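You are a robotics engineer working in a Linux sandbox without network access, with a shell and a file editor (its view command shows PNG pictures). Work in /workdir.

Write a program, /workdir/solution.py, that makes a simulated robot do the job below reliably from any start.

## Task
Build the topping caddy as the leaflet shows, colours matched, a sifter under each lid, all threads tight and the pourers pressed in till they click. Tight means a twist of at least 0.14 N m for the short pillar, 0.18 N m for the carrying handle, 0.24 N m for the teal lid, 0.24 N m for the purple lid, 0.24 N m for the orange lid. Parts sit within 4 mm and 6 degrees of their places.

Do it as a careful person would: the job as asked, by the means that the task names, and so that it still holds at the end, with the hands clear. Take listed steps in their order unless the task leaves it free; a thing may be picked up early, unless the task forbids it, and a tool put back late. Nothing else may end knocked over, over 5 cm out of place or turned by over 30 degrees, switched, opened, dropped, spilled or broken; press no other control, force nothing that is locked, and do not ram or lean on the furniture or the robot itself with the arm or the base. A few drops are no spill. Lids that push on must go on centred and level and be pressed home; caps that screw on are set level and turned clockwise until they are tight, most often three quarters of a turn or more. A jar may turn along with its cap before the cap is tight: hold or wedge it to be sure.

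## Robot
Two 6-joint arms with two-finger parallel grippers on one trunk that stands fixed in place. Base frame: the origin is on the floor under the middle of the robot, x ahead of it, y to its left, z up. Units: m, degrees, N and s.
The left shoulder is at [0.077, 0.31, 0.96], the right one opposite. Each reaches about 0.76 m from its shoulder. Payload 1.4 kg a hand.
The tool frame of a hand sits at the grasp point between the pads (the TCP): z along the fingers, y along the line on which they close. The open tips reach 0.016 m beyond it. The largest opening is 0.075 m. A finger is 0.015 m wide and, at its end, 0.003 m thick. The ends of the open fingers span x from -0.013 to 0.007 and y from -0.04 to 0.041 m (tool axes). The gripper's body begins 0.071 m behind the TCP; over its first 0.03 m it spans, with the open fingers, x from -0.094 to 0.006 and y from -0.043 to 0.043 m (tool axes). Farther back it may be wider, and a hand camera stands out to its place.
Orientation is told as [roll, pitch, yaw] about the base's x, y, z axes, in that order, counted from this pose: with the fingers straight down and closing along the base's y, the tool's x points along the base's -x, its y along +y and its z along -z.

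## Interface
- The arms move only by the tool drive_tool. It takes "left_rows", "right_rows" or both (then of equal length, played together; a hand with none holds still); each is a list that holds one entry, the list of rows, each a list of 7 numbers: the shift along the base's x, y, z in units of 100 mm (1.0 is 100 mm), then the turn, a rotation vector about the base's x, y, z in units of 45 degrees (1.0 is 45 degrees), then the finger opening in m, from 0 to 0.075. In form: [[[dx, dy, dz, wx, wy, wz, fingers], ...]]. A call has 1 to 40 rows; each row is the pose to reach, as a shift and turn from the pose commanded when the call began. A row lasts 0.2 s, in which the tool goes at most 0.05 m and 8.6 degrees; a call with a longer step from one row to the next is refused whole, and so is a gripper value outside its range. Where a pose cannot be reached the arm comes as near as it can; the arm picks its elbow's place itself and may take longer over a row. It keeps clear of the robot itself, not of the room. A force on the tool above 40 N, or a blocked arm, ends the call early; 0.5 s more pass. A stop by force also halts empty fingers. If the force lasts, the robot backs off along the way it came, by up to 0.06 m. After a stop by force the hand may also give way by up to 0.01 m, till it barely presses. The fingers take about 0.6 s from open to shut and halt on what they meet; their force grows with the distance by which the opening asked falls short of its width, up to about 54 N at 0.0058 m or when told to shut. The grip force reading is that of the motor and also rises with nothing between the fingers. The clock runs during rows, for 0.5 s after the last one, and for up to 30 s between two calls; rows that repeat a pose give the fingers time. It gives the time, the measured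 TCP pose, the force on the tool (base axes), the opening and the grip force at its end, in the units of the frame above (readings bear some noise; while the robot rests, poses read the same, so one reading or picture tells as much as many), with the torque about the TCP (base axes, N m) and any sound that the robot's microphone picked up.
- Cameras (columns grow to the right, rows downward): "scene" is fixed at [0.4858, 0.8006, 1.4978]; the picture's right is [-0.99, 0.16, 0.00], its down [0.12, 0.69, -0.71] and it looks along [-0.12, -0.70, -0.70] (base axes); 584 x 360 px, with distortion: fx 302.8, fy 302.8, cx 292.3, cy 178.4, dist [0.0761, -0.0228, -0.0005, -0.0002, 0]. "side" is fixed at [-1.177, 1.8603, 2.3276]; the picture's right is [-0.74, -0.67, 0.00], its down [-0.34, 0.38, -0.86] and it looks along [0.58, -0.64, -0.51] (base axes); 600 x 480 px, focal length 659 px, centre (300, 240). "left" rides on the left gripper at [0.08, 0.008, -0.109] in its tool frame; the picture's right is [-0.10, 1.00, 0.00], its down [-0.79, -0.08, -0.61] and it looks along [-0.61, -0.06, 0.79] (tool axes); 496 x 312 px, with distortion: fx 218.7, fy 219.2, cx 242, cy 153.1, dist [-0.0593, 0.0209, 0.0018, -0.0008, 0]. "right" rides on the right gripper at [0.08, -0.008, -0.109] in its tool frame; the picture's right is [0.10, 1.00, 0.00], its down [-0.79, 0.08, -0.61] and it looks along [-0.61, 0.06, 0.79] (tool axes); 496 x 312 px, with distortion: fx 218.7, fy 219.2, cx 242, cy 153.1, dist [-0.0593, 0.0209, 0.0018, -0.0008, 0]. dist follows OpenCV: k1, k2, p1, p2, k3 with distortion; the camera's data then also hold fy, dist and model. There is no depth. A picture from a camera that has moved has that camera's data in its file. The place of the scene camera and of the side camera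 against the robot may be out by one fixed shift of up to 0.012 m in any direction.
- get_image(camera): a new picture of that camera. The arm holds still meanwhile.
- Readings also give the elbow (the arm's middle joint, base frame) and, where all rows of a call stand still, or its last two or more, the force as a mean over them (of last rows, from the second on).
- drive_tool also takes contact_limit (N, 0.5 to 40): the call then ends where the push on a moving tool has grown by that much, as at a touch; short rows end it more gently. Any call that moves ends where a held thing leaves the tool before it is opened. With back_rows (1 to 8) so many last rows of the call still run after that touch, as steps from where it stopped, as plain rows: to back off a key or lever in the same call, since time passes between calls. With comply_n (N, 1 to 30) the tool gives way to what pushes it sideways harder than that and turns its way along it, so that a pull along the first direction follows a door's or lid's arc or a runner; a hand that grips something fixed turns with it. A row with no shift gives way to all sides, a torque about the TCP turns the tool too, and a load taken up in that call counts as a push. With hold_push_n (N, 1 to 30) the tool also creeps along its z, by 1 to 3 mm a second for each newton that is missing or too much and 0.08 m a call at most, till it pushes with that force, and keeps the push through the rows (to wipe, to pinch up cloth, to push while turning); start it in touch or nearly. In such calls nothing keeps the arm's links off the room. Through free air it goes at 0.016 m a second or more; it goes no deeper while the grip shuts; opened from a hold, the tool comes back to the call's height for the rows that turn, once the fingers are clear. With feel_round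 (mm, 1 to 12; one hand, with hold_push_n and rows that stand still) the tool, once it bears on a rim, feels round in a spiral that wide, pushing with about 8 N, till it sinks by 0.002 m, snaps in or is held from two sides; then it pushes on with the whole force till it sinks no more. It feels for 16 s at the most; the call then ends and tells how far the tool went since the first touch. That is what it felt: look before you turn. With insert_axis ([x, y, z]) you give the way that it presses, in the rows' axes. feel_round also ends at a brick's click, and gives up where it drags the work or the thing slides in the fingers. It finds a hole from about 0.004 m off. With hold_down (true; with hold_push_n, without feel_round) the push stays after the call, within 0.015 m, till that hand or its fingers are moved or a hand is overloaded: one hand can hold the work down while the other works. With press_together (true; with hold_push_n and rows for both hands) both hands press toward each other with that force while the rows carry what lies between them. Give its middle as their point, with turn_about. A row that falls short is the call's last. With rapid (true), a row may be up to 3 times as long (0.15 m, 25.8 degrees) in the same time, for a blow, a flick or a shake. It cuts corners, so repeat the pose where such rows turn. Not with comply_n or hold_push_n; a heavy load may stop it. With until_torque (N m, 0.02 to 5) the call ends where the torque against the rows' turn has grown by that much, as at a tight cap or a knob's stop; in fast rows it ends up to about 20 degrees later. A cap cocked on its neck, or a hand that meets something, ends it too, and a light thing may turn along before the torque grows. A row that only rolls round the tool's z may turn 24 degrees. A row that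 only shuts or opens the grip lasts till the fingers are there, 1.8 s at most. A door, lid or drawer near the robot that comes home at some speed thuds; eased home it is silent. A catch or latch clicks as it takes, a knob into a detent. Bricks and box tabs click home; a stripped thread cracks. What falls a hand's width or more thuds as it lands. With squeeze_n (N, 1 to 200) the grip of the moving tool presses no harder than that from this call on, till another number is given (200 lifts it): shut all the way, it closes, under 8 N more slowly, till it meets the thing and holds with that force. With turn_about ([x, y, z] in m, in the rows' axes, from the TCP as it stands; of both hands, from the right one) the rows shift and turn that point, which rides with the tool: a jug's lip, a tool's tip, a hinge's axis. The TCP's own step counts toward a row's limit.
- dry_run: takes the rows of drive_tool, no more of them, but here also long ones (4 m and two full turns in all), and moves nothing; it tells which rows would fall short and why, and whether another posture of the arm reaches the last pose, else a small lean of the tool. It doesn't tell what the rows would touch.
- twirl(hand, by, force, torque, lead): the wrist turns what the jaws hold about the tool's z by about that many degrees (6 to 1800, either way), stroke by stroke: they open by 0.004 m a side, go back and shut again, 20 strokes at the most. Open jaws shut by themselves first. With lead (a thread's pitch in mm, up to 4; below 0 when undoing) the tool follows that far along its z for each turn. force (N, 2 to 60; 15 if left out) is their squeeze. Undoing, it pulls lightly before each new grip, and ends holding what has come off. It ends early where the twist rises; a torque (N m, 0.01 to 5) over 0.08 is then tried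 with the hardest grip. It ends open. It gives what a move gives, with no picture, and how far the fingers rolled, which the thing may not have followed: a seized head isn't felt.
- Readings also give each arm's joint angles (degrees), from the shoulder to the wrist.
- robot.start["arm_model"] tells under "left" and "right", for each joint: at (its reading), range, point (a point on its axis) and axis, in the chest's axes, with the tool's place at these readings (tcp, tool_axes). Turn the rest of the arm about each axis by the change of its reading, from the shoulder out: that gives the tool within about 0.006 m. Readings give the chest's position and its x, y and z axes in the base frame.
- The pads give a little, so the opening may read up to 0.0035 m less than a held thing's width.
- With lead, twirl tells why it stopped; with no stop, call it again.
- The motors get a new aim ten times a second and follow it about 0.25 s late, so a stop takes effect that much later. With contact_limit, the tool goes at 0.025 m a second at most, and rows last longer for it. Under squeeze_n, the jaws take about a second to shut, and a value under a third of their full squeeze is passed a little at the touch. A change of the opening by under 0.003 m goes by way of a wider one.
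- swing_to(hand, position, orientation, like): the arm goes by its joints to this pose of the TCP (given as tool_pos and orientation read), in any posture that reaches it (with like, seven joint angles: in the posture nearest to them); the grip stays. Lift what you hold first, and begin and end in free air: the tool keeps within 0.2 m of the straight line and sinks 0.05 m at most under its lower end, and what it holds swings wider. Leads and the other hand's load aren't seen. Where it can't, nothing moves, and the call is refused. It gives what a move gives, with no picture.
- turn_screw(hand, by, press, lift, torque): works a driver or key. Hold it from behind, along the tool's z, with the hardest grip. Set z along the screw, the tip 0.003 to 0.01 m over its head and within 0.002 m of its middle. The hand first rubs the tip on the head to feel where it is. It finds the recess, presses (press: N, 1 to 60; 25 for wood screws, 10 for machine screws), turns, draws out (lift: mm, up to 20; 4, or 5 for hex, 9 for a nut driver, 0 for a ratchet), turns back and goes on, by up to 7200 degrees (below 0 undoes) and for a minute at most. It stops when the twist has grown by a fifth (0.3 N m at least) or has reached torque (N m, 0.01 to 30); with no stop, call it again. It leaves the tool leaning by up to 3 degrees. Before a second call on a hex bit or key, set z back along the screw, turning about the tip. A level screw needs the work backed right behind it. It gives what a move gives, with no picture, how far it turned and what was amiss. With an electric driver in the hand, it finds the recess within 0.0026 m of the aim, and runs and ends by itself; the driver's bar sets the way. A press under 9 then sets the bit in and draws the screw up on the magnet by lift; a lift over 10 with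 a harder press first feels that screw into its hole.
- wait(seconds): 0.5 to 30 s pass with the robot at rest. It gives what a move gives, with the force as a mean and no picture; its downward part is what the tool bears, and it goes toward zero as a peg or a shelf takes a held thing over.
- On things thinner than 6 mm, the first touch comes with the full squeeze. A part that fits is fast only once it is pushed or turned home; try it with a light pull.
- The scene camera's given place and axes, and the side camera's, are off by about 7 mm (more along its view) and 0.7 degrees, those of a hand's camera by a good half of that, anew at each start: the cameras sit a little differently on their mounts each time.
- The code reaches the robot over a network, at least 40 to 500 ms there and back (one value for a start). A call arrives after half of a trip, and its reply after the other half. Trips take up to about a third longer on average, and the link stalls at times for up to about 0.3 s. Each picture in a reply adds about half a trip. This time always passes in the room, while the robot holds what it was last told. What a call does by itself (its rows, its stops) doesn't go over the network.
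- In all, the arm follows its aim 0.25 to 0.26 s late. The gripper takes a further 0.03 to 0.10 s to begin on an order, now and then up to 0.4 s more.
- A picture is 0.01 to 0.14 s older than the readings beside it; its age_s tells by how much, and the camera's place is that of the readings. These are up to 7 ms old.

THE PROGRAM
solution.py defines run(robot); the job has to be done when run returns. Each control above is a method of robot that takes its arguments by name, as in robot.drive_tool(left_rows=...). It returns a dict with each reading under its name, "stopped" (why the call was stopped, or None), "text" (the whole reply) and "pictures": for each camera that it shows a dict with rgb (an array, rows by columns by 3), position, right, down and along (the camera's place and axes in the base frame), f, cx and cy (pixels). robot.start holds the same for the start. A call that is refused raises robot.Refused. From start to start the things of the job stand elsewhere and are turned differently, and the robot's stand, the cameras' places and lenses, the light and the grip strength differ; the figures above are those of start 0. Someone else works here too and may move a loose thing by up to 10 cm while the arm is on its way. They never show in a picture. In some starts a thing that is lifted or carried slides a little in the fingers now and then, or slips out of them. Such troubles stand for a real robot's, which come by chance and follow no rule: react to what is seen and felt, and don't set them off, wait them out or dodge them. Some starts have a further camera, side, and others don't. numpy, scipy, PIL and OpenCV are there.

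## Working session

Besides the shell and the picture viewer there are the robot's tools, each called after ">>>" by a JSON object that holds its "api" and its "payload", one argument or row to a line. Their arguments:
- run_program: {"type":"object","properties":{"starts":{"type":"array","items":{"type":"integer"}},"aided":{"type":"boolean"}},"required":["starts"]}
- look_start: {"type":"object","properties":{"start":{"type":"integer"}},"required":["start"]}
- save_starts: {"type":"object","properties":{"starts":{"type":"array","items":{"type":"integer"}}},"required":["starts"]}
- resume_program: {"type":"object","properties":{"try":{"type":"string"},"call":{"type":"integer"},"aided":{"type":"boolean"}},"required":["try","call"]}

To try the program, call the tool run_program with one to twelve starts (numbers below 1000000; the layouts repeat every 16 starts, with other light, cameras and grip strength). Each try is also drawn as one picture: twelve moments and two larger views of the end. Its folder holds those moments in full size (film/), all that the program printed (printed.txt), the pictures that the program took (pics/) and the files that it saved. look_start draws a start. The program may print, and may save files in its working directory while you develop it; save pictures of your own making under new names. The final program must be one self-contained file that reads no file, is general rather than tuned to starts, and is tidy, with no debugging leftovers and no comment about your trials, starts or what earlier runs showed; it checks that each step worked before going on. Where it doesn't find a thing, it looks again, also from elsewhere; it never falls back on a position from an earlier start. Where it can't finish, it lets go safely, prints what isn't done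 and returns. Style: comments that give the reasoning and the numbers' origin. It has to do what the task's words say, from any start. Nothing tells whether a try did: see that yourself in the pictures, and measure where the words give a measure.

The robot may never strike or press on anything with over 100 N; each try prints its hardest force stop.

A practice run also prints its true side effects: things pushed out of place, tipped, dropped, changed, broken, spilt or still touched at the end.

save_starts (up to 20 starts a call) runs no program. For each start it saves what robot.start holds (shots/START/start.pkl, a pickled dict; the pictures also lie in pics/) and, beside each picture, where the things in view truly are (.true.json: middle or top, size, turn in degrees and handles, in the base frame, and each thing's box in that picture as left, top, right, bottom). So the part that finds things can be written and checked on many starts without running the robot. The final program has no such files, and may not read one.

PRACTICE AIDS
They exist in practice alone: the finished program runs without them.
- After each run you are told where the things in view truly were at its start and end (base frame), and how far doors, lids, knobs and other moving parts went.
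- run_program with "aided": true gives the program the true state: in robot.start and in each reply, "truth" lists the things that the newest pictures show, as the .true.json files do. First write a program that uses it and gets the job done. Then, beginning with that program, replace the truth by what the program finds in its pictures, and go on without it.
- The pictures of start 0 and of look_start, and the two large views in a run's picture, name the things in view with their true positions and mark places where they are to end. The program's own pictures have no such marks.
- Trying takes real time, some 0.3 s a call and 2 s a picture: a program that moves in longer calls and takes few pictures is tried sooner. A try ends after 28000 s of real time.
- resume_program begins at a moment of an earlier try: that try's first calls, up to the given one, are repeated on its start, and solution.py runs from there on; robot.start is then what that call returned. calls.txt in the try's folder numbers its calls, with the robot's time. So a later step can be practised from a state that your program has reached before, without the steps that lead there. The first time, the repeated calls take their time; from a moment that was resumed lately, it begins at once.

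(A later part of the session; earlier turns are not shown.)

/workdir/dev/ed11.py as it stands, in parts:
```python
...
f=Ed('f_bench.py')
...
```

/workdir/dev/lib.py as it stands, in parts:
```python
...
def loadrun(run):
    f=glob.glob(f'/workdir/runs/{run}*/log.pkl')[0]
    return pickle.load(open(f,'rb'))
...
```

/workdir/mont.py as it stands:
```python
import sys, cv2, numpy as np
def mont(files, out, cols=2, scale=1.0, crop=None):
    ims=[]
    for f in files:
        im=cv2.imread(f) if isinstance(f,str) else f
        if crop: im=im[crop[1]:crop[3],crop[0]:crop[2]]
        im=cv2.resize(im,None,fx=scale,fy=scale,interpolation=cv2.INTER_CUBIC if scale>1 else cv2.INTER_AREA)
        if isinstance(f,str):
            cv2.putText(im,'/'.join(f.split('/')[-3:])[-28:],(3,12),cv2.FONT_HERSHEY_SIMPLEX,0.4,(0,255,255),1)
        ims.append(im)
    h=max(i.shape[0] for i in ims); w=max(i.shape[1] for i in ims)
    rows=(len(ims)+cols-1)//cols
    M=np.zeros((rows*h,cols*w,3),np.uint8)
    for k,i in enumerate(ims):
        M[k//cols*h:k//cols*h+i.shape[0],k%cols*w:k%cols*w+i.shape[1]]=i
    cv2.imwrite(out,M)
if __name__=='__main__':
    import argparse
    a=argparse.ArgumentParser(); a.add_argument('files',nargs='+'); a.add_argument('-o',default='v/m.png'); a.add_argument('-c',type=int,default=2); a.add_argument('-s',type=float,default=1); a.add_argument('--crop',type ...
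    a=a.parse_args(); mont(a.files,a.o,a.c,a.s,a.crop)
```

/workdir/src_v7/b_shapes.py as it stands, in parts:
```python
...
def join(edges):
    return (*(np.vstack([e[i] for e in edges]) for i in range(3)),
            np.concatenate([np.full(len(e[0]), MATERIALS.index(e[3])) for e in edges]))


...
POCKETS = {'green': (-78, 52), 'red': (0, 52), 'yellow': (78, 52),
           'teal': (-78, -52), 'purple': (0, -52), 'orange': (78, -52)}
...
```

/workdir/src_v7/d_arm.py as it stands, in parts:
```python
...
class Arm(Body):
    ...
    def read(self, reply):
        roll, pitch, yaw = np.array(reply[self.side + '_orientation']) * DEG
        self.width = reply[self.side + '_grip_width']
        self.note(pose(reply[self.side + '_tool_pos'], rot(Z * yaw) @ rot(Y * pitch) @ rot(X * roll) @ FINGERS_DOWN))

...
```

```bash
cd /workdir; diff <(cat src_v5/*.py 2>/dev/null) <(cat src_v6/*.py) | head -5; diff <(cat src_v6/*.py) <(cat src/*.py); cd runs/039_start80; ls pics | tr '\n' ' '; sed -n 160,182p calls.txt
```

```text
13a14
> LEANING, LYING = 8 * DEG, 45 * DEG          # tilts from which a part counts as such
111a113,122
> def on_its_side(yaw):
>     """The axes of a part that lies with its top toward `yaw`."""
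1161a1162,1170
>         if part.parent in self.arms and 0 < fit.share < 0.9:
>             # The sides of a part that has slid down in the fingers still agree, so that has to be tried as well.
>             unslid = self.belief.cov.copy()
>             part.parent.allow_slip(10)
>             if (slid := self.lay_on(view, part, gloss)).share > fit.share + 0.1:
>                 self.note('slid', part, fit, slid)  # DEV
>                 fit = slid
>             else:
>                 self.belief.cov = unslid
1548c1557
<     'sifter': [(17.5, 9, 42)], 'lid': [(14, 6, 51.6)], 'closed shaker': [(94, 6, 51.6)]}.items()}
---
>     'sifter': [(17.5, 9, 42)], 'lid': [(14, 6, 51.6)], 'closed shaker': [(86, 6, 51.6)]}.items()}
1951c1960
<             step = (6 if twist < part.seat.torque + SPARE_TWIST else 4) * DEG
---
>             step = (5 if twist < part.seat.torque + SPARE_TWIST else 3.5) * DEG
2078c2087
<         gripping = arm.aim < arm.width - 2 * MM
---
>         gripping = arm.aim == 0
2093c2102
< FOOT_GRIP = Grip(*np.array([16, 6, 45.4, 3]) * MM)      # so low on a shaker, one hand leaves the other room at the lid
---
> FOOT_GRIP = Grip(*np.array([14, 6, 45.4, 3]) * MM)      # so low on a shaker, one hand leaves the other room at the lid
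2274c2283
<         top = whole._replace(grip=GRIPS['lid'][0], heading=meeting.heading + meeting.facing)
---
>         top = Hold(arm, whole.grip._replace(height=whole.grip.height - lid.seat.at[2]), whole.lean, meeting.heading + meeting.facing)
2286c2295
<                 self.lid_came_off(arm, lid)
---
>                 self.lid_came_off(top, lid)
2301c2310
<     def lid_came_off(self, arm, lid):
---
>     def lid_came_off(self, hold, lid):
2303c2312
<         shaker = lid.parent
---
>         arm, shaker = hold.arm, lid.parent
2308c2317
<         arm.held, arm.in_hand, arm.origin = lid, lid.local, (arm.origin[0]._replace(grip=GRIPS['lid'][0]), lid.seat.world())
---
>         arm.held, arm.in_hand, arm.origin = lid, lid.local, (arm.origin[0]._replace(grip=hold.grip), lid.seat.world())
2421c2430
<             except Trouble as trouble:
---
>             except (Trouble, np.linalg.LinAlgError) as trouble:
2424c2433
<                     raise
---
>                     raise Trouble(trouble) from None
000_left.json 000_left.png 000_right.json 000_right.png 000_scene.json 000_scene.png 000_side.json 000_side.png 005_left.json 005_left.png 007_left.json 007_left.png 010_left.json 010_left.png 012_left.json 012_left.png 015_left.json 015_left.png 017_left.json 017_left.png 020_left.json 020_left.png 024_right.json 024_right.png 026_right.json 026_right.png 029_right.json 029_right.png 031_right.json 031_right.png 034_right.json 034_right.png 036_right.json 036_right.png 040_right.json 040_right.png 044_right.json 044_right.png 049_left.json 049_left.png 060_left.json 060_left.png 063_right.json 063_right.png 150_left.json 150_left.png 152_left.json 152_left.png 159_left.json 159_left.png 171_left.json 171_left.png 173_left.json 173_left.png 182_left.json 182_left.png 194_left.json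 194_left.png 198_right.json 198_right.png 206_right.json 206_right.png 216_right.json 216_right.png 218_right.json 218_right.png 220_right.json 220_right.png 223_right.json 223_right.png 225_right.json 225_right.png 227_right.json 227_right.png 229_right.json 229_right.png 233_right.json 233_right.png 235_right.json 235_right.png 239_right.json 239_right.png 241_right.json 241_right.png 244_right.json 244_right.png 247_right.json 247_right.png 250_right.json 250_right.png 252_right.json 252_right.png 160 364.6 s get_image
161 369.7 s drive_tool
162 372.8 s drive_tool
163 373.0 s get_image
164 374.5 s drive_tool
165 376.2 s drive_tool
166 377.3 s drive_tool
167 378.4 s drive_tool
168 380.0 s drive_tool
169 381.6 s drive_tool
170 383.1 s drive_tool
171 383.3 s get_image
172 385.1 s drive_tool
173 386.3 s drive_tool
174 387.6 s drive_tool
175 388.7 s drive_tool
176 389.8 s drive_tool
177 392.0 s drive_tool
178 395.1 s drive_tool
179 398.9 s drive_tool
180 399.1 s get_image
181 406.3 s drive_tool
182 406.5 s get_image
```

```bash
cd /workdir/dev; cat > lo.py <<'E'
import lib,sys,glob,re,os
from lib import *
for pre in sys.argv[1:]:
  for d in sorted(glob.glob(f'/workdir/runs/{pre}*')):
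    run=os.path.basename(d)
    if not os.path.exists(d+'/log.pkl'): continue
    txt=open(d+'/log.txt').read(); ms=re.findall(r'\[(\d+)\] plan (\w+ shaker) (\w+) h (86|94|\d\d) lean (\d+) head (-?\d+)',txt); ms=[m for m in ms if int(m[3])>80]
    if not ms: continue
    st,log=loadrun(run)
    for c,name,side,h,lean,head in ms:
        c=int(c); out=[]; g=False
        for n,k,r in log[c:c+16]:
            if side+'_tool_pos' not in r: continue
            T={t['name']:t for t in r.get('truth') or []}
            if r[side+'_gripper_force']>30 and name in T and 'guard plate' in T:
                p=T['guard plate']; yaw=np.radians(p['yaw']); o=(np.array(T[name]['centre'])-p['centre'])[:2]*1e3
                hs=np.array(list(POCKETS.values()))@np.array([[np.cos(yaw),np.sin(yaw)],[-np.sin(yaw),np.cos(yaw)]]); e=o-hs[np.linalg.norm(hs-o,axis=1).argmin()]
                z=T[name]['centre'][2]*1e3-796
                if z<48: out.append('%2.0f(%2.0f,%2.0f)%3.0f'%(z,*e,r[side+'_wrist_force'][2]))
        print(run[:3],run[-2:],name[:3],side[0],h,lean,head.rjust(4),' '.join(out))
E
python3 lo.py 037 038
```

```text
037 53 pur l 94 45  -19  0( 1,-1)  1  0( 1,-1) -1 11(-1, 0) -2 21(-0, 0) -2 31(-1, 0) -2 41(-1, 0) -2
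037 53 ora r 94 30   41  0( 0, 1)  1  0( 0, 0) -2 11(-1,-1) -2 21( 0,-1) -2
037 53 ora l 94 30  -51  0( 0, 1)  0  0( 0, 0) -1  9( 0, 0) -1 18(-1, 1) -3 26(-1, 1) -2 36(-1, 1) -1 44(-1, 1) -2
037 53 tea l 94 30  -46  0( 0, 1)  1  0( 0, 1)  0 11(-1, 1) -1 21(-2, 0) -2 33(-2, 0) -1 43(-2, 0) -1
037 54 pur l 94 45  -13  0( 1, 2)  0  0( 1, 1) -0  0(-0, 1) -1 10(-1, 1) -2 20(-2, 1) -0 30(-2, 1) -2 40(-1, 1) -2 43(-2, 2) -2
037 54 ora l 94 30  -51  0(-2, 0)  0  0(-1, 0) -1  9(-2, 2) -2 19(-1, 2) -2 29(-1, 2) -2 40(-1, 1) -1
037 54 tea l 94 30  -48  0(-2,-1)  1  0( 0,-1) -0 10( 0, 1) -2 21( 0, 1) -2 32(-1, 1) -2 41( 0, 1) -2
037 55 pur l 94 45  -18  0( 1, 2) -1  1( 1,-1) -1 12(-1, 0) -2 22(-2, 1) -2 32(-1, 1) -2 42(-2, 2) -2
037 55 ora l 94 30  -50  0(-2, 0)  1  1(-1,-1) -2 12(-1, 0) -2 23( 0, 0) -2 33( 0, 0) -2 44( 0, 0) -1
037 55 tea l 94 30  -46  0(-1, 1)  0  0( 1,-0) -1 11( 1, 1) -2 23( 1,-0) -1 34(-0, 1) -1 46(-0,-0) -3
037 56 pur l 94 45  -17  0( 1, 1)  1  0( 0, 0) -1 11( 0, 0) -2 21(-1, 1) -2 32(-1, 1) -2 43( 0, 0) -2
037 56 ora l 94 30  -54  0(-1, 0) -0  0(-1,-1) -2 11( 0,-2) -2 20( 0, 0) -2 30( 1,-1) -1 39( 1,-1) -2
037 56 tea l 94 30  -45  0( 1, 1)  2  0(-1,-0) -0 10(-2, 1) -4 22(-2, 1) -2 32(-1, 1) -1 42(-1, 1) -2
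037 57 pur l 94 45  -21  0( 2, 1)  0  0( 1,-0) -1 12(-0,-0) -1 24( 1,-0) -2 35(-0,-1) -1 46( 1,-1) -3
037 57 ora r 94 30   35  0(-0, 1)  1  0(-0, 0) -2 11(-0, 0) -2 21(-0,-1) -2 32(-0, 0) -3 42( 1,-2) -1
037 57 tea l 94 30  -49  0(-0,-1)  0  0(-0,-1) -1 10(-1, 0) -1 20(-2, 1) -2 30(-1, 0) -2 40(-2, 0) -3
037 58 pur l 94 45  -21  0( 1, 0)  1  0( 1, 0) -2 11(-0, 0) -2 22(-0, 0) -1 32(-1, 0) -3 42(-0, 0) -2
037 58 ora l 94 30  -52  0(-1, 1)  1  0( 1,-1) -1  9( 0, 0) -2 19( 1,-1) -2 29( 1,-1) -2 40( 1,-1) -1
037 58 tea l 94 30  -49  0(-2, 1)  2  0( 0, 1) -1 11(-1, 0) -2 22(-2, 1) -2 32(-1, 1) -1 43(-2, 1) -2
037 59 pur l 94 45  -21  0( 1, 2)  1  0(-0, 2) -1 11(-1, 3) -2 20(-2, 2) -2 31(-2, 2) -2 41(-1, 2) -3
037 59 ora r 94 30   37  0(-1, 1)  2  0(-0, 0) -0 12(-0, 0) -1 23(-0,-1) -2 34(-1, 1) -3 45(-1, 1) -2
037 59 tea l 94 38  -34  0(-0,-1)  2  0(-0,-1) -0  9(-1, 0) -2 19(-2, 1) -2 28(-1, 1) -2 37(-1, 1) -2 46(-1, 1) -1
037 60 pur l 94 45  -37  0(-0,-2) -1  0(-0,-2) -0 11(-1,-1) -2 21(-1,-1) -3 31(-0,-2) -2 41(-0,-2) -3
037 61 pur l 94 45  -13  0( 1,-0)  1  0( 1,-0) -1 12( 0, 1) -1 24( 0, 1) -3 35(-1, 2) -3 47( 0, 2) -2
037 61 ora r 94 30   43  0(-0, 1)  1  0(-0, 1) -0 10(-1,-1) -2 21(-1,-2) -2 31(-1,-2) -2 42(-1,-1) -2
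037 61 tea l 94 30  -39  0( 1, 1)  1  0( 2,-0)  1 11( 1,-0) -1 22( 1,-1) -1 33( 0,-0) -2 43( 2, 2) -2
037 62 pur l 94 45  -20  0( 0,-0)  0  0( 0,-0) -1 11(-2, 1) -2 22(-3,-1) -2 33(-3,-1) -1 45(-2,-1) -2
037 62 ora r 94 30   40  0(-1,-1)  0  0(-1,-1)  1 10(-1,-3) -3 21(-1,-2) -2 32(-2,-2) -3 42(-2,-2) -2
037 62 tea l 94 30  -47  0(-1, 1)  1  0(-2, 1) -1 11(-3,-1) -1 21(-2, 1) -2 31(-2, 1) -1 42(-2, 1) -2
037 63 pur l 94 45  -12  0( 0,-0)  1  0( 0,-0) -2 10(-1,-0) -2 20( 0, 1) -1 30( 0, 1) -1 41( 0,-1) -1
037 63 ora l 94 30  -50  0(-2, 0)  0  0(-1,-1)  1  8( 0, 1) -2 16( 1, 1) -1 25( 0, 0) -2 32( 0, 0) -3 40( 0,-1) -1 47(-1, 1) -3
037 63 tea l 94 30  -48  0(-2,-0)  1  0(-1,-0) -1 10(-1, 2) -2 19(-1, 2) -2 28(-1, 1) -2 38(-1,-0) -2
037 64 pur l 94 45  -20  0( 0,-2)  1  0( 0,-2)  1 10(-1,-1) -2 20( 0,-1) -2 29( 0,-1) -2 39(-1,-1) -3
037 64 ora l 94 30  -51  0(-1, 1) -1  0( 0,-1)  0  9(-1, 0) -1 19(-2,-1) -2 28(-2, 0) -3 37(-2, 0) -2 47(-2, 0) -1
037 64 tea l 94 38  -33  0( 2,-0)  0  0( 1,-1) -1 10(-0,-0) -2 19(-1,-1) -2 29(-1,-0) -2 39(-1,-0) -2
038 65 pur l 86 45  -22  0( 2, 1)  0  1(-0, 1) -0 14(-0,-1) -2 26(-0,-0) -2 38(-0,-0) -3 -631(-360,109) -2 -631(-360,109) -1
038 65 ora l 86 30  -53  0(-0, 1)  0  0(-0, 0) -1 11( 1, 0) -3 20( 1, 0) -2 31( 1, 0) -1 41( 1, 0) -3 -771(-70,21) -0 -771(-70,21) -0
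038 67 pur r 86 45   -7  0( 1, 2)  0  0( 1, 2) -1 11( 1,-0) -2 22( 1,-1) -1 32( 1,-1) -2 41( 1,-1) -2 -771(14,42)  0 -771(14,42)  0
038 67 ora l 86 30  -49  0( 2, 1)  1  0( 1,-0)  2  9(-0, 1) -2 18(-0, 1) -2 29(-0,-0) -2 39(-0, 1) -3
038 67 tea l 86 38  -31  0( 1, 2)  1  0( 1, 2) -1 11(-2, 1) -2 23(-2, 1) -3 35(-2, 1) -1 45(-1, 2) -1 -31(64,136) -1 -31(64,136)  0
038 67 tea l 86 98 -124 -31(64,136)  1 -3(65,136) -2  1(-48,126) -1 -11(-51,126) -0 -10(-50,125)  0 -19(-52,125) -1 -27(-50,125)  0 -31(-50,125)  3 -31(-50,125)  4 -31(-50,124)  1
038 67 tea l 86 68    4 -31(-50,124)  0 -4(-47,124) -1
038 68 pur l 86 45  -16  0( 1,-1)  0  0( 1,-1)  0 11(-0,-1) -2 22(-0,-1) -2 32(-0,-2) -3 43(-0,-2) -3
038 68 ora r 86 30   38  0(-2,-1) -0  0(-2,-1) -0 11(-2,-2) -1 20(-1,-2) -2 30( 0,-2) -1 40( 0,-2) -2
038 68 tea l 86 30  -43  0(-1, 0) -1  0( 0,-1) -1 12(-1,-1) -1 23(-1,-2) -2 35(-1,-1) -2 47(-1, 0) -2 -31(35,132) -0 -31(35,132)  0
038 68 tea l 86 98 -114 -31(35,132)  0 -3(34,133) -2  1(-36,131) -1 -11(-36,131)  0 -18(-37,132) -1 -25(-36,131) -0 -31(-37,131)  0 -31(-36,131)  4 -31(-36,131)  1
038 68 tea l 86 68   -1 -31(-36,130) -0 -4(-35,130) -2
038 69 pur l 86 45  -12  0(-0, 0)  1  0( 1,-1) -1 10(-0,-1) -1 21(-0,-1) -2 31(-0,-1) -1 42(-0,-1) -3 -771(-28,41)  0 -771(-20,18) -1
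038 69 ora l 86 30  -50  0(-2, 0)  0  0( 0,-2) -1 11(-1,-1) -2 20(-1,-1) -5 30(-1,-2) -2 40(-1,-1) -1
038 69 tea l 86 38  -31  0( 1,-0)  1  0( 1,-0) -2 11(-1,-0) -2 22(-1,-0) -2 34(-1,-0) -2 45(-1, 1) -1
038 70 pur l 86 45  -14  0( 2, 1)  0  0(-0,-1) -0 11(-0,-1) -4 21(-1, 1) -2 31(-0, 1) -2 34(-1, 1) -8 35(-2, 1) -9 34(-1, 1) -2
038 70 pur r 86 45    7  0( 1,-2)  1  0( 1,-1)  1 10(-0, 0) -2 19(-0,-1) -2 29( 1,-1) -3 37( 1,-1) -2 47( 1,-1) -2
038 70 tea l 86 38  -49  0( 0, 2)  2  0( 0, 2) -1  0( 0, 2) -1  0( 0, 2) -1  0( 0, 2) -1  0( 0, 2) -1  0( 0, 2) -3  0( 0, 2) -1  0( 0, 2) -1
038 71 pur l 86 45  -11  0( 2,-1)  1  0( 1,-1) -1 11( 1, 0) -1 22( 1,-1) -2 33( 1, 0) -1 44( 2, 0) -2
038 71 ora r 86 30   40  0(-2,-2)  1  0( 0,-1) -1 11(-1,-1) -3 22(-1,-2) -1 32(-1,-1) -3 43(-2,-1) -2  7( 4,-4)  1  7( 4,-4)  1
038 71 ora r 86 45   40  7( 4,-4)  2 10( 1,-1) -2 25( 2, 0) -2 39( 2, 0) -1
038 71 ora r 86 30   39  0( 0, 0)  1  0( 1, 0)  1 11( 2,-2) -2 21( 2,-1) -2 32( 1,-1) -2 42( 1,-1) -2
038 71 tea l 86 38  -46  0(-2,-2) -0  1(-1,-1) -1 11(-2, 0) -2 22(-2, 1) -3 33(-2, 1) -2 44(-2, 1) -2
038 72 pur l 86 45   -8  0( 1,-1)  0  0( 1, 0) -1 10(-0, 1) -2 22(-0, 0) -1 33(-0, 0) -2 44(-0, 1) -2 41(-1, 0) -0 41(-1, 0)  1
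038 72 tea l 86 30  -44  0( 0, 1) -0  0( 0, 1) -0 11(-1, 2) -2 23(-1, 2) -2 33(-1, 1) -2 44(-2, 2) -2
038 73 ora l 86 30  -51  0( 1, 0)  2  0( 2,-2) -1  9( 2,-1) -2 18( 1,-1) -3 28( 1, 0) -2 38( 2,-1) -2
038 73 tea l 86 30  -33  0( 0, 1)  1  0(-1,-0) -0  9(-3, 1) -2 19(-1, 1) -2 29(-1, 0) -2 39(-1, 1) -2 -771(-89,362) -1 -771(-55,401) -2
038 76 pur l 86 45   -7  0(-2, 1)  0  0(-1, 0)  1 10(-2, 1) -2 19(-2, 1) -3 29(-2, 1) -2 39(-2, 0) -2
038 76 ora r 86 30   43  0(-2, 1)  1  0(-1,-0) -2 11(-0, 1) -2 21(-1,-1) -2 30(-0,-1) -1 40(-0,-1) -2  0(-1,-0) -1  0(-1,-0) -0
038 76 ora r 86 45   43  0(-0,-1) -0  0( 1, 1)  0 11(-1, 2) -2 22(-1, 2) -2 32(-1, 2) -2 43(-1, 2) -2
038 76 tea l 86 38  -41  0( 1, 1)  1  0( 0,-0) -2 11(-1, 1) -2 22( 0,-0) -1 32(-1,-0) -2 42(-1, 1) -2
```

```bash
cd /workdir/runs/039_start80; python3 - <<'E'
import cv2,numpy as np
ims=[]
for n in ('198_right','206_right','216_right','218_right','220_right','223_right','225_right','229_right','233_right'):
    im=cv2.imread(f'pics/{n}.png')[::-1,::-1].copy(); cv2.putText(im,n,(4,14),0,.5,(0,0,255)); ims.append(im)
cv2.imwrite('/workdir/v/a.png',np.vstack([np.hstack(ims[i:i+3]) for i in (0,3,6)]))
E
grep -n get_image calls.txt | sed -n 22,36p; ls film
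```

```text
138:138 329.8 s get_image
140:140 335.7 s get_image
148:148 350.2 s get_image
160:160 364.6 s get_image
163:163 373.0 s get_image
171:171 383.3 s get_image
180:180 399.1 s get_image
182:182 406.5 s get_image
184:184 409.8 s get_image
186:186 414.5 s get_image
188:188 417.9 s get_image
190:190 421.8 s get_image
192:192 435.4 s get_image
195:195 452.4 s get_image
197:197 457.1 s get_image
00_0s.png
01_28s.png
02_49s.png
03_77s.png
04_101s.png
05_136s.png
06_161s.png
07_212s.png
08_280s.png
09_350s.png
10_414s.png
11_524s.png
```

View /workdir/v/a.png

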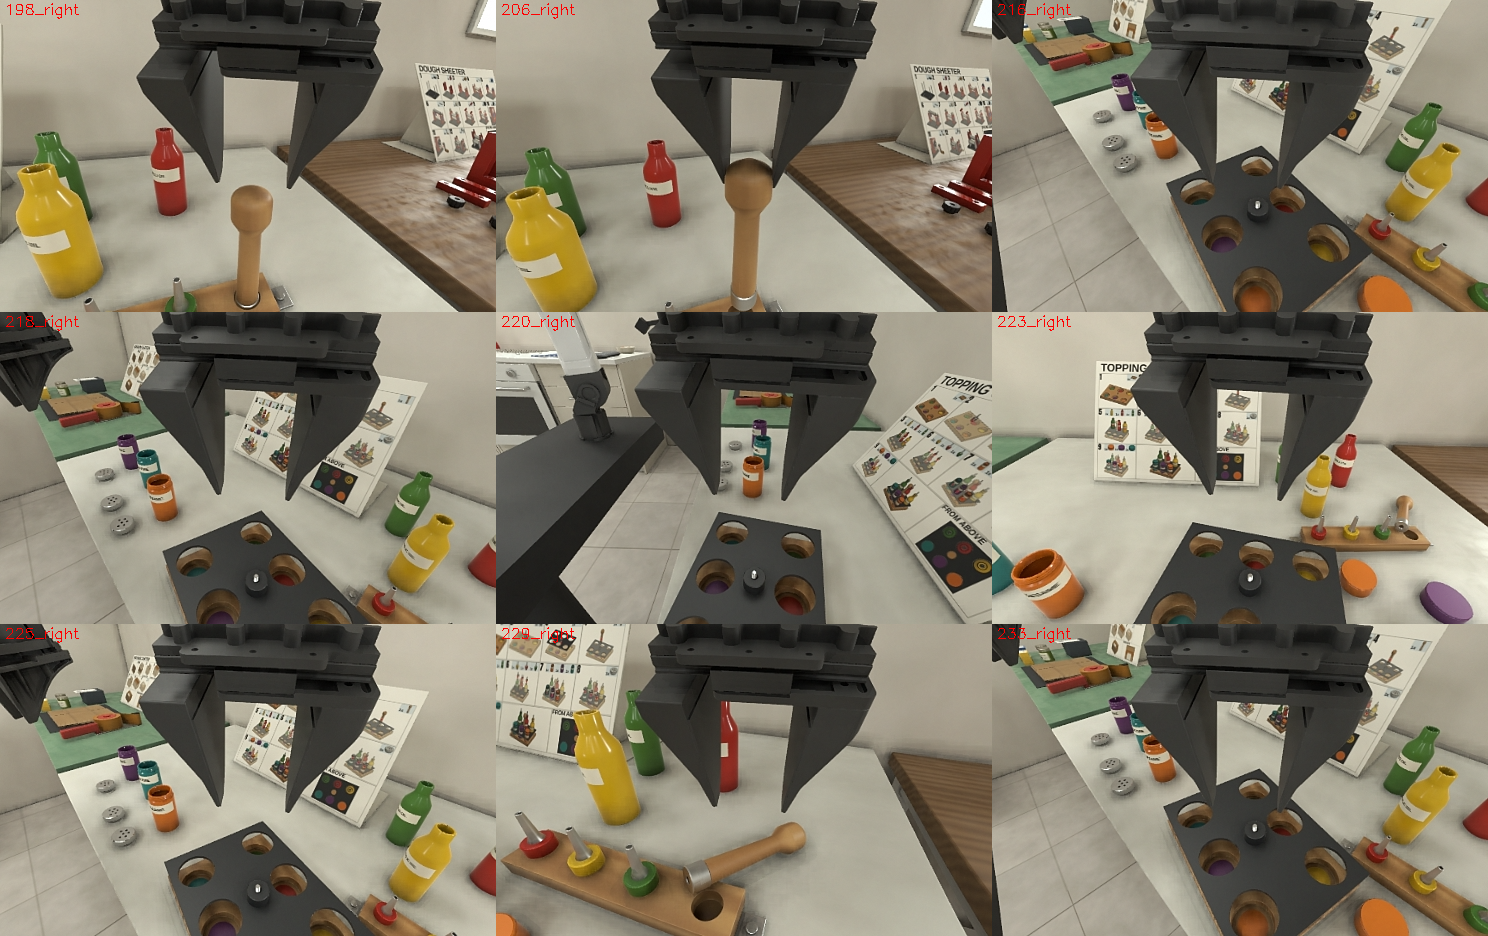

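```bash
cd /workdir/dev; cat sl6.py; cat x3.py; cat mock.py | head -120; grep -E "TROUBLE" ../runs/03[3-7]*/log.txt | cut -c9-120
```

```text
import lib,sys
from lib import *
nc=Counter()
for d in sorted(g for a in sys.argv[1:] for g in glob.glob(f'/workdir/runs/{a}*')):
    try: st,log=pickle.load(open(d+'/log.pkl','rb'))
    except Exception: continue
    for s in('left','right'):
        cur=None
        for i,(n,k,r) in enumerate(log,1):
            if s+'_tool_pos' not in r or not r.get('truth'): continue
            p=np.array(r[s+'_tool_pos']); w=r[s+'_grip_width']; shut=r[s+'_gripper_force']>20
            if not shut: cur=None; continue
            if cur is None:
                if w<.003: continue
                c=[t for t in r['truth'] if length((t['centre']-p)[:2])<.03 and t['name'] not in('caddy base',) and abs(t['centre'][2]-p[2])<.075]
                want={22:'pillar',24:'pillar',26:'plate',27:'plate'}
                if not c: cur='?'; continue
                W={'pillar':22,'plate':28,'handle':30,'cruet':45,'pourer':23,'shaker':45,'insert':40,'lid':51}
                t=min(c,key=lambda t:min(abs(W[t['name'].split()[-1]]-w*1e3),abs(51-w*1e3)+1 if 'shaker' in t['name'] else 99)+100*length(t['centre']-p))
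                cur=dict(name=t['name'],dz=p[2]-t['centre'][2],z0=p[2],pos=np.array(t['centre']),w=w,up=False,t0=r['time_s']); continue
            if cur=='?' or cur.get('end'): continue
            c=[t for t in r['truth'] if t['name']==cur['name']]
            if not c: continue
            t=min(c,key=lambda t:length(t['centre']-(p-Z*cur['dz'])))
            if not cur['up'] and p[2]>cur['z0']+.008: cur['up']=True; nc[cur['name'].split()[-1]+('C' if cur['w']>.049 else '')]+=1
            dz=p[2]-t['centre'][2]
            if cur['up'] and (dz-cur['dz']>.005 or w<.003):
                print(d[-11:],i,s[0],cur['name'],'w %.1f->%.1f'%(cur['w']*1e3,w*1e3),'slide %.0f'%((dz-cur['dz'])*1e3) if w>.003 else 'OUT','tilt',t['tilt'],'lift %.0f'%((p[2]-cur['z0'])*1e3))
                if w<.003: cur['end']=1
            cur['dz']=dz if dz-cur['dz']>.005 else .7*cur['dz']+.3*dz
print(nc)
def experiment(r):
    whole(r)
# logic test without the simulator: an ideal robot and eyes that always agree
from virt import *
import random,traceback
class Refused(Exception): pass
class Mock(Job):
    calls=0; turnt=0; pfail=0
    def call(self,control,**k):
        self.calls+=1; side=[s for s in('left','right') if s+'_rows' in k][0]; arm=getattr(self,side); rows=np.array(k[side+'_rows'][0])
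        assert len(rows)<=40 and 0<=rows[:,6].min() and rows[:,6].max()<=.075
        d=np.diff(rows[:,:6],axis=0,prepend=np.zeros((1,6))); assert np.linalg.norm(d[:,:3],axis=1).max()<.5 and np.linalg.norm(d[:,3:],axis=1).max()*45<8.6
        stop=None
        if 'until_torque' in k:
            self.turnt+=1
            if self.turnt%3==0: stop='torque'; rows=rows[:2]
        T=nudged(arm.command,rows[-1,:6]*np.repeat([.1,45*DEG],3)); q=arm.ideal_solve(T)
        if (q<arm.limits[:,0]).any() or (q>arm.limits[:,1]).any(): print('LIMIT',side,(q/DEG).round())
        arm.note(T); arm.width=max(rows[-1,6],getattr(arm,'on',0) if rows[-1,6]==0 else 0)
        self.snaps+=1
        return {'stopped':stop,'text':'',side+'_ft_torque':[0,0,.6]}
    def grasp(self,hold,part):
        hold.arm.on=hold.grip.width
        if random.random()<self.pfail/(2 if part.shape.kind=='shaker' else 10): hold.arm.on=0
        super().grasp(hold,part)
    def tighten_aloft(self,whole,shaker):
        self.other(whole.arm).on=.045*(random.random()>self.pfail*3); super().tighten_aloft(whole,shaker)
    def look(self,arm,chief=()):
        self.calls+=1; self.belief.cov*=.5; self.belief.cov+=1e-12*np.eye(len(self.belief.cov))
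        for p in self.missing(): p.known=True; p.sightings=2
        v=random.random()>self.pfail
        for p in self.parts: p.misses=0 if v else p.misses+1
        if v: self.seen.update(self.parts)
        return {p:v for p in self.parts}
    def sink(self,hold,part,seat):
        if not seat.parent: seat=seat._replace(rest=3*MM)
        elif random.random()<self.pfail*3: seat=seat._replace(rest=seat.entry+3*MM)
        return super().sink(hold,part,seat)
    def drive(self,arm,postures,widths=None,wrench=None,**o):
        load,arm.load=arm.load,0
        try: return super().drive(arm,postures,widths,None if wrench is None else np.zeros(6),**o)
        finally: arm.load=load*bool(arm.held)
    def check_grips(self):
        super().check_grips()
        for a in self.arms:
            if a.held and random.random()<self.pfail/15: a.on=a.width=0 if random.random()<.5 else a.width-.005
        super().check_grips()
    def lower(self,*a): return super().lower(*a) and random.random()>self.pfail*3
    def route(self,arm,goal,ignore,margin):
        w=super().route(arm,goal,ignore,margin)
        if not w and margin<MARGIN: print('NOWAY',arm.side,self.clearance(arm,np.array([arm.posture(),goal])),arm.world()[:3,3],[f.name for f in traceback.extract_stack()[-7:-1]])
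        return w
    def note(self,what,*a):
        if what=='done' and a[0].seat: print(len(self.finished),a[0].part.name,self.calls,end='; ',flush=True)
        if what=='score' and a[1]<.45: print('<%.2f>'%a[1],end='')
        if what=='round': print('R%.0f,%.2f,%.2f,%.2f'%(a[2],a[3][0],a[3].min(),a[3][-1]),end=' ')
        if what=='plan' and a[0] is self.base: print('BASE%d'%(a[1].grip.height/MM),end=' ')
for n in map(int,sys.argv[2:]):
    random.seed(n); b=setup(n); b.__class__=Mock; b.pfail=float(sys.argv[1]); b.robot.Refused=Refused; b.belief.cov*=0.01
    t=time.time()
    try: whole(None,b)
    except Exception: traceback.print_exc()
    print('%.0fs'%(time.time()-t))
034_start33/log.txt:[478] TROUBLE the sifter 2 is not where it was
034_start33/log.txt:[750] TROUBLE the teal lid is not where it was
034_start34/log.txt:[33] TROUBLE the pillar is not where it was
034_start34/log.txt:[125] TROUBLE the base did not follow the hand
034_start34/log.txt:[152] TROUBLE the base did not follow the hand
034_start34/log.txt:[177] TROUBLE the base did not follow the hand
034_start36/log.txt:[91] TROUBLE the pillar does not go in
034_start36/log.txt:[213] TROUBLE the base did not follow the hand
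034_start37/log.txt:[118] TROUBLE the base did not follow the hand
034_start37/log.txt:[153] TROUBLE the base did not follow the hand
034_start37/log.txt:[201] TROUBLE the pillar came loose
034_start37/log.txt:[246] TROUBLE the pillar came loose
034_start38/log.txt:[77] TROUBLE the pillar does not go in
034_start38/log.txt:[192] TROUBLE the base did not follow the hand
034_start38/log.txt:[487] TROUBLE the orange shaker slipped out of the fingers
034_start38/log.txt:[593] TROUBLE the purple lid is not where it was
034_start38/log.txt:[603] TROUBLE the purple lid is not where it was
034_start38/log.txt:[613] TROUBLE the purple lid is not where it was
034_start38/log.txt:[623] TROUBLE the purple lid is not where it was
034_start39/log.txt:[176] TROUBLE the base did not follow the hand
034_start39/log.txt:[553] TROUBLE the sifter 3 is not where it was
034_start39/log.txt:[586] TROUBLE the purple lid is not where it was
034_start39/log.txt:[658] TROUBLE the purple shaker slipped out of the fingers
034_start39/log.txt:[786] TROUBLE not found: purple shaker
034_start39/log.txt:[913] TROUBLE not found: purple shaker
034_start39/log.txt:[1040] TROUBLE not found: purple shaker
034_start40/log.txt:[78] TROUBLE the pillar does not go in
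034_start40/log.txt:[78] TROUBLE out of the left arm's reach
034_start40/log.txt:[78] TROUBLE out of the left arm's reach
034_start40/log.txt:[78] TROUBLE out of the left arm's reach
036_start41/log.txt:[398] TROUBLE the teal shaker is not where it was
036_start42/log.txt:[158] TROUBLE the plate does not sit right
036_start43/log.txt:[490] TROUBLE the sifter 2 does not go in
036_start43/log.txt:[568] TROUBLE the fingers closed to 0 mm on the purple lid
036_start44/log.txt:[44] TROUBLE the pillar slipped out of the fingers
036_start44/log.txt:[165] TROUBLE the caddy is not where it was
036_start44/log.txt:[296] TROUBLE the caddy is not where it was
036_start44/log.txt:[683] TROUBLE neither arm can take the orange lid to its place
036_start45/log.txt:[242] TROUBLE the caddy is not where it was
036_start45/log.txt:[311] TROUBLE the red cruet does not go in
036_start45/log.txt:[668] TROUBLE neither arm can take the orange lid to its place
036_start46/log.txt:[282] TROUBLE the yellow cruet slipped out of the fingers
036_start46/log.txt:[407] TROUBLE not found: yellow cruet
036_start46/log.txt:[528] TROUBLE not found: yellow cruet
036_start46/log.txt:[649] TROUBLE not found: yellow cruet
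036_start46/log.txt:[770] TROUBLE not found: yellow cruet
036_start47/log.txt:[473] TROUBLE the sifter 2 does not go in
036_start48/log.txt:[412] TROUBLE the sifter 1 is not where it was
036_start50/log.txt:[252] TROUBLE the caddy is not where it was
036_start51/log.txt:[135] TROUBLE the plate is not where it was
036_start51/log.txt:[489] TROUBLE the sifter 2 does not go in
036_start52/log.txt:[122] TROUBLE the plate is not where it was
036_start52/log.txt:[334] TROUBLE the yellow cruet does not go in
036_start52/log.txt:[498] TROUBLE not found: yellow cruet
036_start52/log.txt:[649] TROUBLE not found: yellow cruet
036_start52/log.txt:[800] TROUBLE not found: yellow cruet
036_start52/log.txt:[951] TROUBLE not found: yellow cruet
037_start53/log.txt:[647] TROUBLE the orange shaker slipped out of the fingers
037_start58/log.txt:[463] TROUBLE the teal shaker has slid in the fingers
037_start58/log.txt:[498] TROUBLE the teal shaker has slid in the fingers
037_start60/log.txt:[133] TROUBLE the plate slipped out of the fingers
037_start60/log.txt:[134] TROUBLE the left arm was stopped on its way: stopped in row 1 (left hand): the held th
037_start60/log.txt:[598] TROUBLE the purple shaker slipped out of the fingers
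037_start60/log.txt:[734] TROUBLE not found: purple shaker
037_start60/log.txt:[869] TROUBLE not found: purple shaker
037_start60/log.txt:[1004] TROUBLE not found: purple shaker
037_start60/log.txt:[1139] TROUBLE not found: purple shaker
037_start61/log.txt:[45] TROUBLE the pillar slipped out of the fingers
037_start63/log.txt:[32] TROUBLE the pillar has slid in the fingers
037_start64/log.txt:[150] TROUBLE the plate does not sit right
```

```bash
cd /workdir/dev; python3 sl6.py 033 034 036 037 2>&1 | tail -60; cat virt.py; cat lib.py | head -80
```

```text
036_start48 255 r green cruet w 23.5->23.5 slide 7 tilt 1 lift 77
036_start48 493 r purple shaker w 51.2->51.2 slide 10 tilt 0 lift 10
036_start48 498 r purple shaker w 51.3->51.3 slide 9 tilt 0 lift 9
036_start48 503 r purple shaker w 51.0->51.0 slide 10 tilt 1 lift 10
036_start48 508 r purple shaker w 51.4->51.4 slide 10 tilt 0 lift 10
036_start48 513 r purple shaker w 51.2->51.2 slide 10 tilt 1 lift 10
036_start48 518 r purple shaker w 50.8->50.8 slide 10 tilt 0 lift 10
036_start48 523 r purple shaker w 51.1->51.1 slide 11 tilt 0 lift 11
036_start48 528 r purple shaker w 51.1->51.1 slide 11 tilt 0 lift 11
036_start49 354 l purple shaker w 44.6->44.6 slide 7 tilt 0 lift 74
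037_start53 647 r orange shaker w 50.8->0.0 OUT tilt 0 lift 39
037_start54 554 l purple shaker w 51.5->51.4 slide 12 tilt 1 lift 12
037_start56 375 l purple shaker w 45.2->45.2 slide 10 tilt 1 lift 76
037_start56 423 l teal shaker w 46.1->46.1 slide 10 tilt 2 lift 74
037_start56 166 r carrying handle w 30.3->30.3 slide 8 tilt 0 lift 78
037_start56 267 r green cruet w 22.9->22.9 slide 8 tilt 1 lift 79
037_start56 520 r purple shaker w 51.5->51.5 slide 15 tilt 0 lift 15
037_start56 525 r purple shaker w 50.9->50.9 slide 15 tilt 1 lift 15
037_start56 530 r purple shaker w 51.3->51.3 slide 15 tilt 1 lift 15
037_start56 535 r purple shaker w 51.6->51.6 slide 15 tilt 1 lift 15
037_start56 540 r purple shaker w 50.8->50.8 slide 16 tilt 0 lift 16
037_start56 545 r purple shaker w 51.0->51.0 slide 16 tilt 1 lift 16
037_start56 550 r purple shaker w 51.6->51.6 slide 16 tilt 0 lift 16
037_start57 160 r carrying handle w 30.3->30.3 slide 5 tilt 0 lift 95
037_start57 244 r red cruet w 23.2->23.4 slide 8 tilt 4 lift 79
037_start57 271 r green cruet w 22.9->22.9 slide 7 tilt 1 lift 72
037_start58 463 l teal shaker w 45.3->41.0 slide 28 tilt 10 lift 32
037_start58 498 l teal shaker w 45.4->42.6 slide 29 tilt 3 lift 30
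037_start58 201 r carrying handle w 30.3->30.3 slide 7 tilt 1 lift 95
037_start58 378 r green pourer w 24.4->24.4 slide 8 tilt 2 lift 165
037_start60 133 l guard plate w 26.8->0.0 OUT tilt 0 lift 34
037_start60 398 l purple shaker w 45.0->45.0 slide 8 tilt 1 lift 79
037_start60 449 l teal shaker w 44.8->44.8 slide 7 tilt 2 lift 76
037_start60 598 l purple shaker w 51.2->0.0 OUT tilt 88 lift 185
037_start60 288 r green cruet w 22.8->22.8 slide 5 tilt 0 lift 77
037_start60 359 r green pourer w 24.6->24.6 slide 5 tilt 0 lift 161
037_start61 45 l short pillar w 21.8->0.0 OUT tilt 7 lift 48
037_start61 193 r carrying handle w 30.2->30.2 slide 7 tilt 1 lift 99
037_start61 280 r red cruet w 22.7->22.7 slide 10 tilt 2 lift 79
037_start61 309 r green cruet w 22.8->22.8 slide 6 tilt 1 lift 76
037_start61 363 r red pourer w 24.2->24.2 slide 7 tilt 0 lift 163
037_start61 385 r green pourer w 24.5->24.4 slide 7 tilt 0 lift 163
037_start62 383 l purple shaker w 44.4->44.4 slide 8 tilt 1 lift 75
037_start62 427 l teal shaker w 46.1->46.1 slide 8 tilt 2 lift 76
037_start63 32 l short pillar w 22.0->5.0 slide 29 tilt 1 lift 30
037_start63 170 l guard plate w 27.2->27.2 slide 9 tilt 1 lift 107
037_start63 502 l sifter insert w 40.0->40.0 slide 5 tilt 1 lift 116
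037_start63 274 r red cruet w 22.9->22.7 slide 16 tilt 2 lift 29
037_start64 400 l purple shaker w 45.9->45.9 slide 9 tilt 2 lift 76
037_start64 268 r red cruet w 22.7->22.7 slide 10 tilt 0 lift 80
037_start64 294 r green cruet w 23.2->23.2 slide 8 tilt 0 lift 76
037_start64 537 r purple shaker w 50.9->50.9 slide 10 tilt 0 lift 10
037_start64 542 r purple shaker w 51.4->51.4 slide 10 tilt 0 lift 10
037_start64 547 r purple shaker w 51.0->51.0 slide 10 tilt 0 lift 10
037_start64 552 r purple shaker w 51.1->51.1 slide 10 tilt 0 lift 10
037_start64 557 r purple shaker w 51.4->51.4 slide 10 tilt 0 lift 10
037_start64 562 r purple shaker w 50.7->50.7 slide 10 tilt 0 lift 10
037_start64 567 r purple shaker w 51.2->51.2 slide 10 tilt 0 lift 10
037_start64 572 r purple shaker w 51.4->50.7 slide 10 tilt 0 lift 10
Counter({'shakerC': 129, 'cruet': 89, 'shaker': 87, 'insert': 87, 'pourer': 84, 'pillar': 61, 'plate': 33, 'handle': 29})
# virtual execution of the plan on the true layouts
from lib import *
import sys,time
def setup(n):
    s0=pickle.load(open('/workdir/shots/0/start.pkl','rb')); r=Fake(); r.start=s0; b=Job(r); truth=truth_of(n); sift=[t for t in truth if t['name']=='sifter insert']
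    f=glob.glob(f'/workdir/runs/028_start{n+16}/ck_survey.pkl') or glob.glob('/workdir/runs/009_start0/ck_survey.pkl'); old=pickle.load(open(f[0],'rb'))
    off=np.array([t for t in truth if t['name']=='carrying handle'][0]['centre'])-old.handle.world()[:3,3]
    for p,o in zip(b.parts,old.parts):
        c=[t for t in truth if t['name']==TN.get(p.name,p.name)]
        t=c[0] if c else (sift.pop() if 'sifter' in p.name and sift else None)
        if t is None: t=dict(centre=o.world()[:3,3]+off if o.world()[1,3]<0 else [.4,-.33],yaw=0)
        p.local=upright([*t['centre'][:2],p.foot],t['yaw']*DEG)
        p.known=True; p.sightings=3
    b.place_rack(); return b
if __name__=='__main__':
  for n in map(int,sys.argv[1:]):
    b=setup(n); t0=time.time(); out=[]; print(n,end=' ')
    for part,seat,fin,way in b.steps():
        seat=seat(); s,take,give=b.plan(part,seat)
        o='%s%s %.1f'%(part.name[0] if ' ' in part.name else '',part.shape.kind[:3],s)+(' %s%d'%(take.arm.side[0].upper(),take.lean/DEG) if s else ' XXX')
        part.parent,part.local,part.seat=seat.parent,pose(seat.at),seat
        if part is b.pillar:
            W=b.way_to_work(); T=W[-1]; b.base.local=T
        if part.shape.kind=='lid': b.parts=[p for p in b.parts if p is part or p.parent is not part.parent]
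        if way and s:
            try:
                M=[]; b.note=lambda w,*a: w=='meeting' and M.append(' M%.1f %s %d %d'%(a[0],(a[1].foot*100).round().astype(int),a[1].heading/DEG,a[1].facing/DEG))
                b.meeting(give,part); o+=M[0]
            except Trouble as x: o+=str(x)
            s=.1
        if s<.6 or part.shape.kind=='sifter': out.append(o)
    print(' | '.join(out),'%.0fs'%(time.time()-t0),flush=True)
import glob,sys,pickle
for _f in sorted(glob.glob('/workdir/src/*.py')): exec(compile(open(_f).read(),_f,'exec'))
np.set_printoptions(suppress=True,linewidth=220,precision=3)
def overlay(pic,items,scale=2,crop=None,flip=True):
    im=cv2.resize(pic['rgb'][...,::-1],None,fx=scale,fy=scale,interpolation=cv2.INTER_CUBIC)
    for uv,col in items:
        for q in uv:
            if np.abs(q).max()<2000: cv2.circle(im,tuple((((q+.5)*scale-.5)*16).astype(int).tolist()),16,col,-1,cv2.LINE_AA,4)
    if crop: im=im[crop[1]*scale:crop[3]*scale,crop[0]*scale:crop[2]*scale]
    return cv2.rotate(im,cv2.ROTATE_180) if flip else im
sys.path.insert(0,'/workdir')
from mont import mont
def truth_of(start):
    import json
    out=[]
    for f in sorted(glob.glob(f'/workdir/shots/{start%16}/pics/*.true.json')):
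        for t in json.load(open(f))['things']:
            if not any(t['name']==o['name'] and np.allclose(t['centre'],o['centre'],atol=.003) for o in out): out.append(t)
    return out
TN={'base':'caddy base','plate':'guard plate','pillar':'short pillar','handle':'carrying handle'}
def compare(p,truth):
    n=TN.get(p.name,'sifter insert' if 'sifter' in p.name else p.name)
    c=[t for t in truth if t['name']==n]
    if not c: return None
    t=min(c,key=lambda t:length(np.array(t['centre'])-p.middle()))
    return (p.middle()-t['centre'])*1e3,t
def drawall(b,view,pic,scale=2,crop=None):
    items=[]
    for p in b.things():
        if p is b.rack: continue
        o=view.outline(p.shape.edges,p.world(),[s for k,g in b.screens(view.camera.parent).items() if k is not p for s in g])
        items.append((o[0],(0,255,0)))
    return overlay(pic,items,scale,crop)
def loadrun(run):
    f=glob.glob(f'/workdir/runs/{run}*/log.pkl')[0]
    return pickle.load(open(f,'rb'))
def alltruth(st,log):
    out=[]
    for r in [st]+[x[2] for x in log]:
        for t in r.get('truth') or []:
            if not any(t['name']==o['name'] and np.allclose(t['centre'],o['centre'],atol=.003) for o in out): out.append(t)
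    return out
class Fake:
    def get_image(s,camera): return s.next
def relook(run,note):
    st,log=loadrun(run); r=Fake(); r.start=st; b=Bench(r); b.note=lambda *a:note(b,*a)
    for i,(n,k,rep) in enumerate(log):
        if 'left_tool_pos' in rep:
            for a in b.arms: a.read(rep)
        if n=='get_image':
            r.next=rep; b.i=i; b.pic=rep['pictures'][k['camera']]; b.look(b.left if k['camera']=='left' else b.right)
    return b,alltruth(st,log)
exec(compile(open('/workdir/dev/dv.py').read(),'dv.py','exec'))
```

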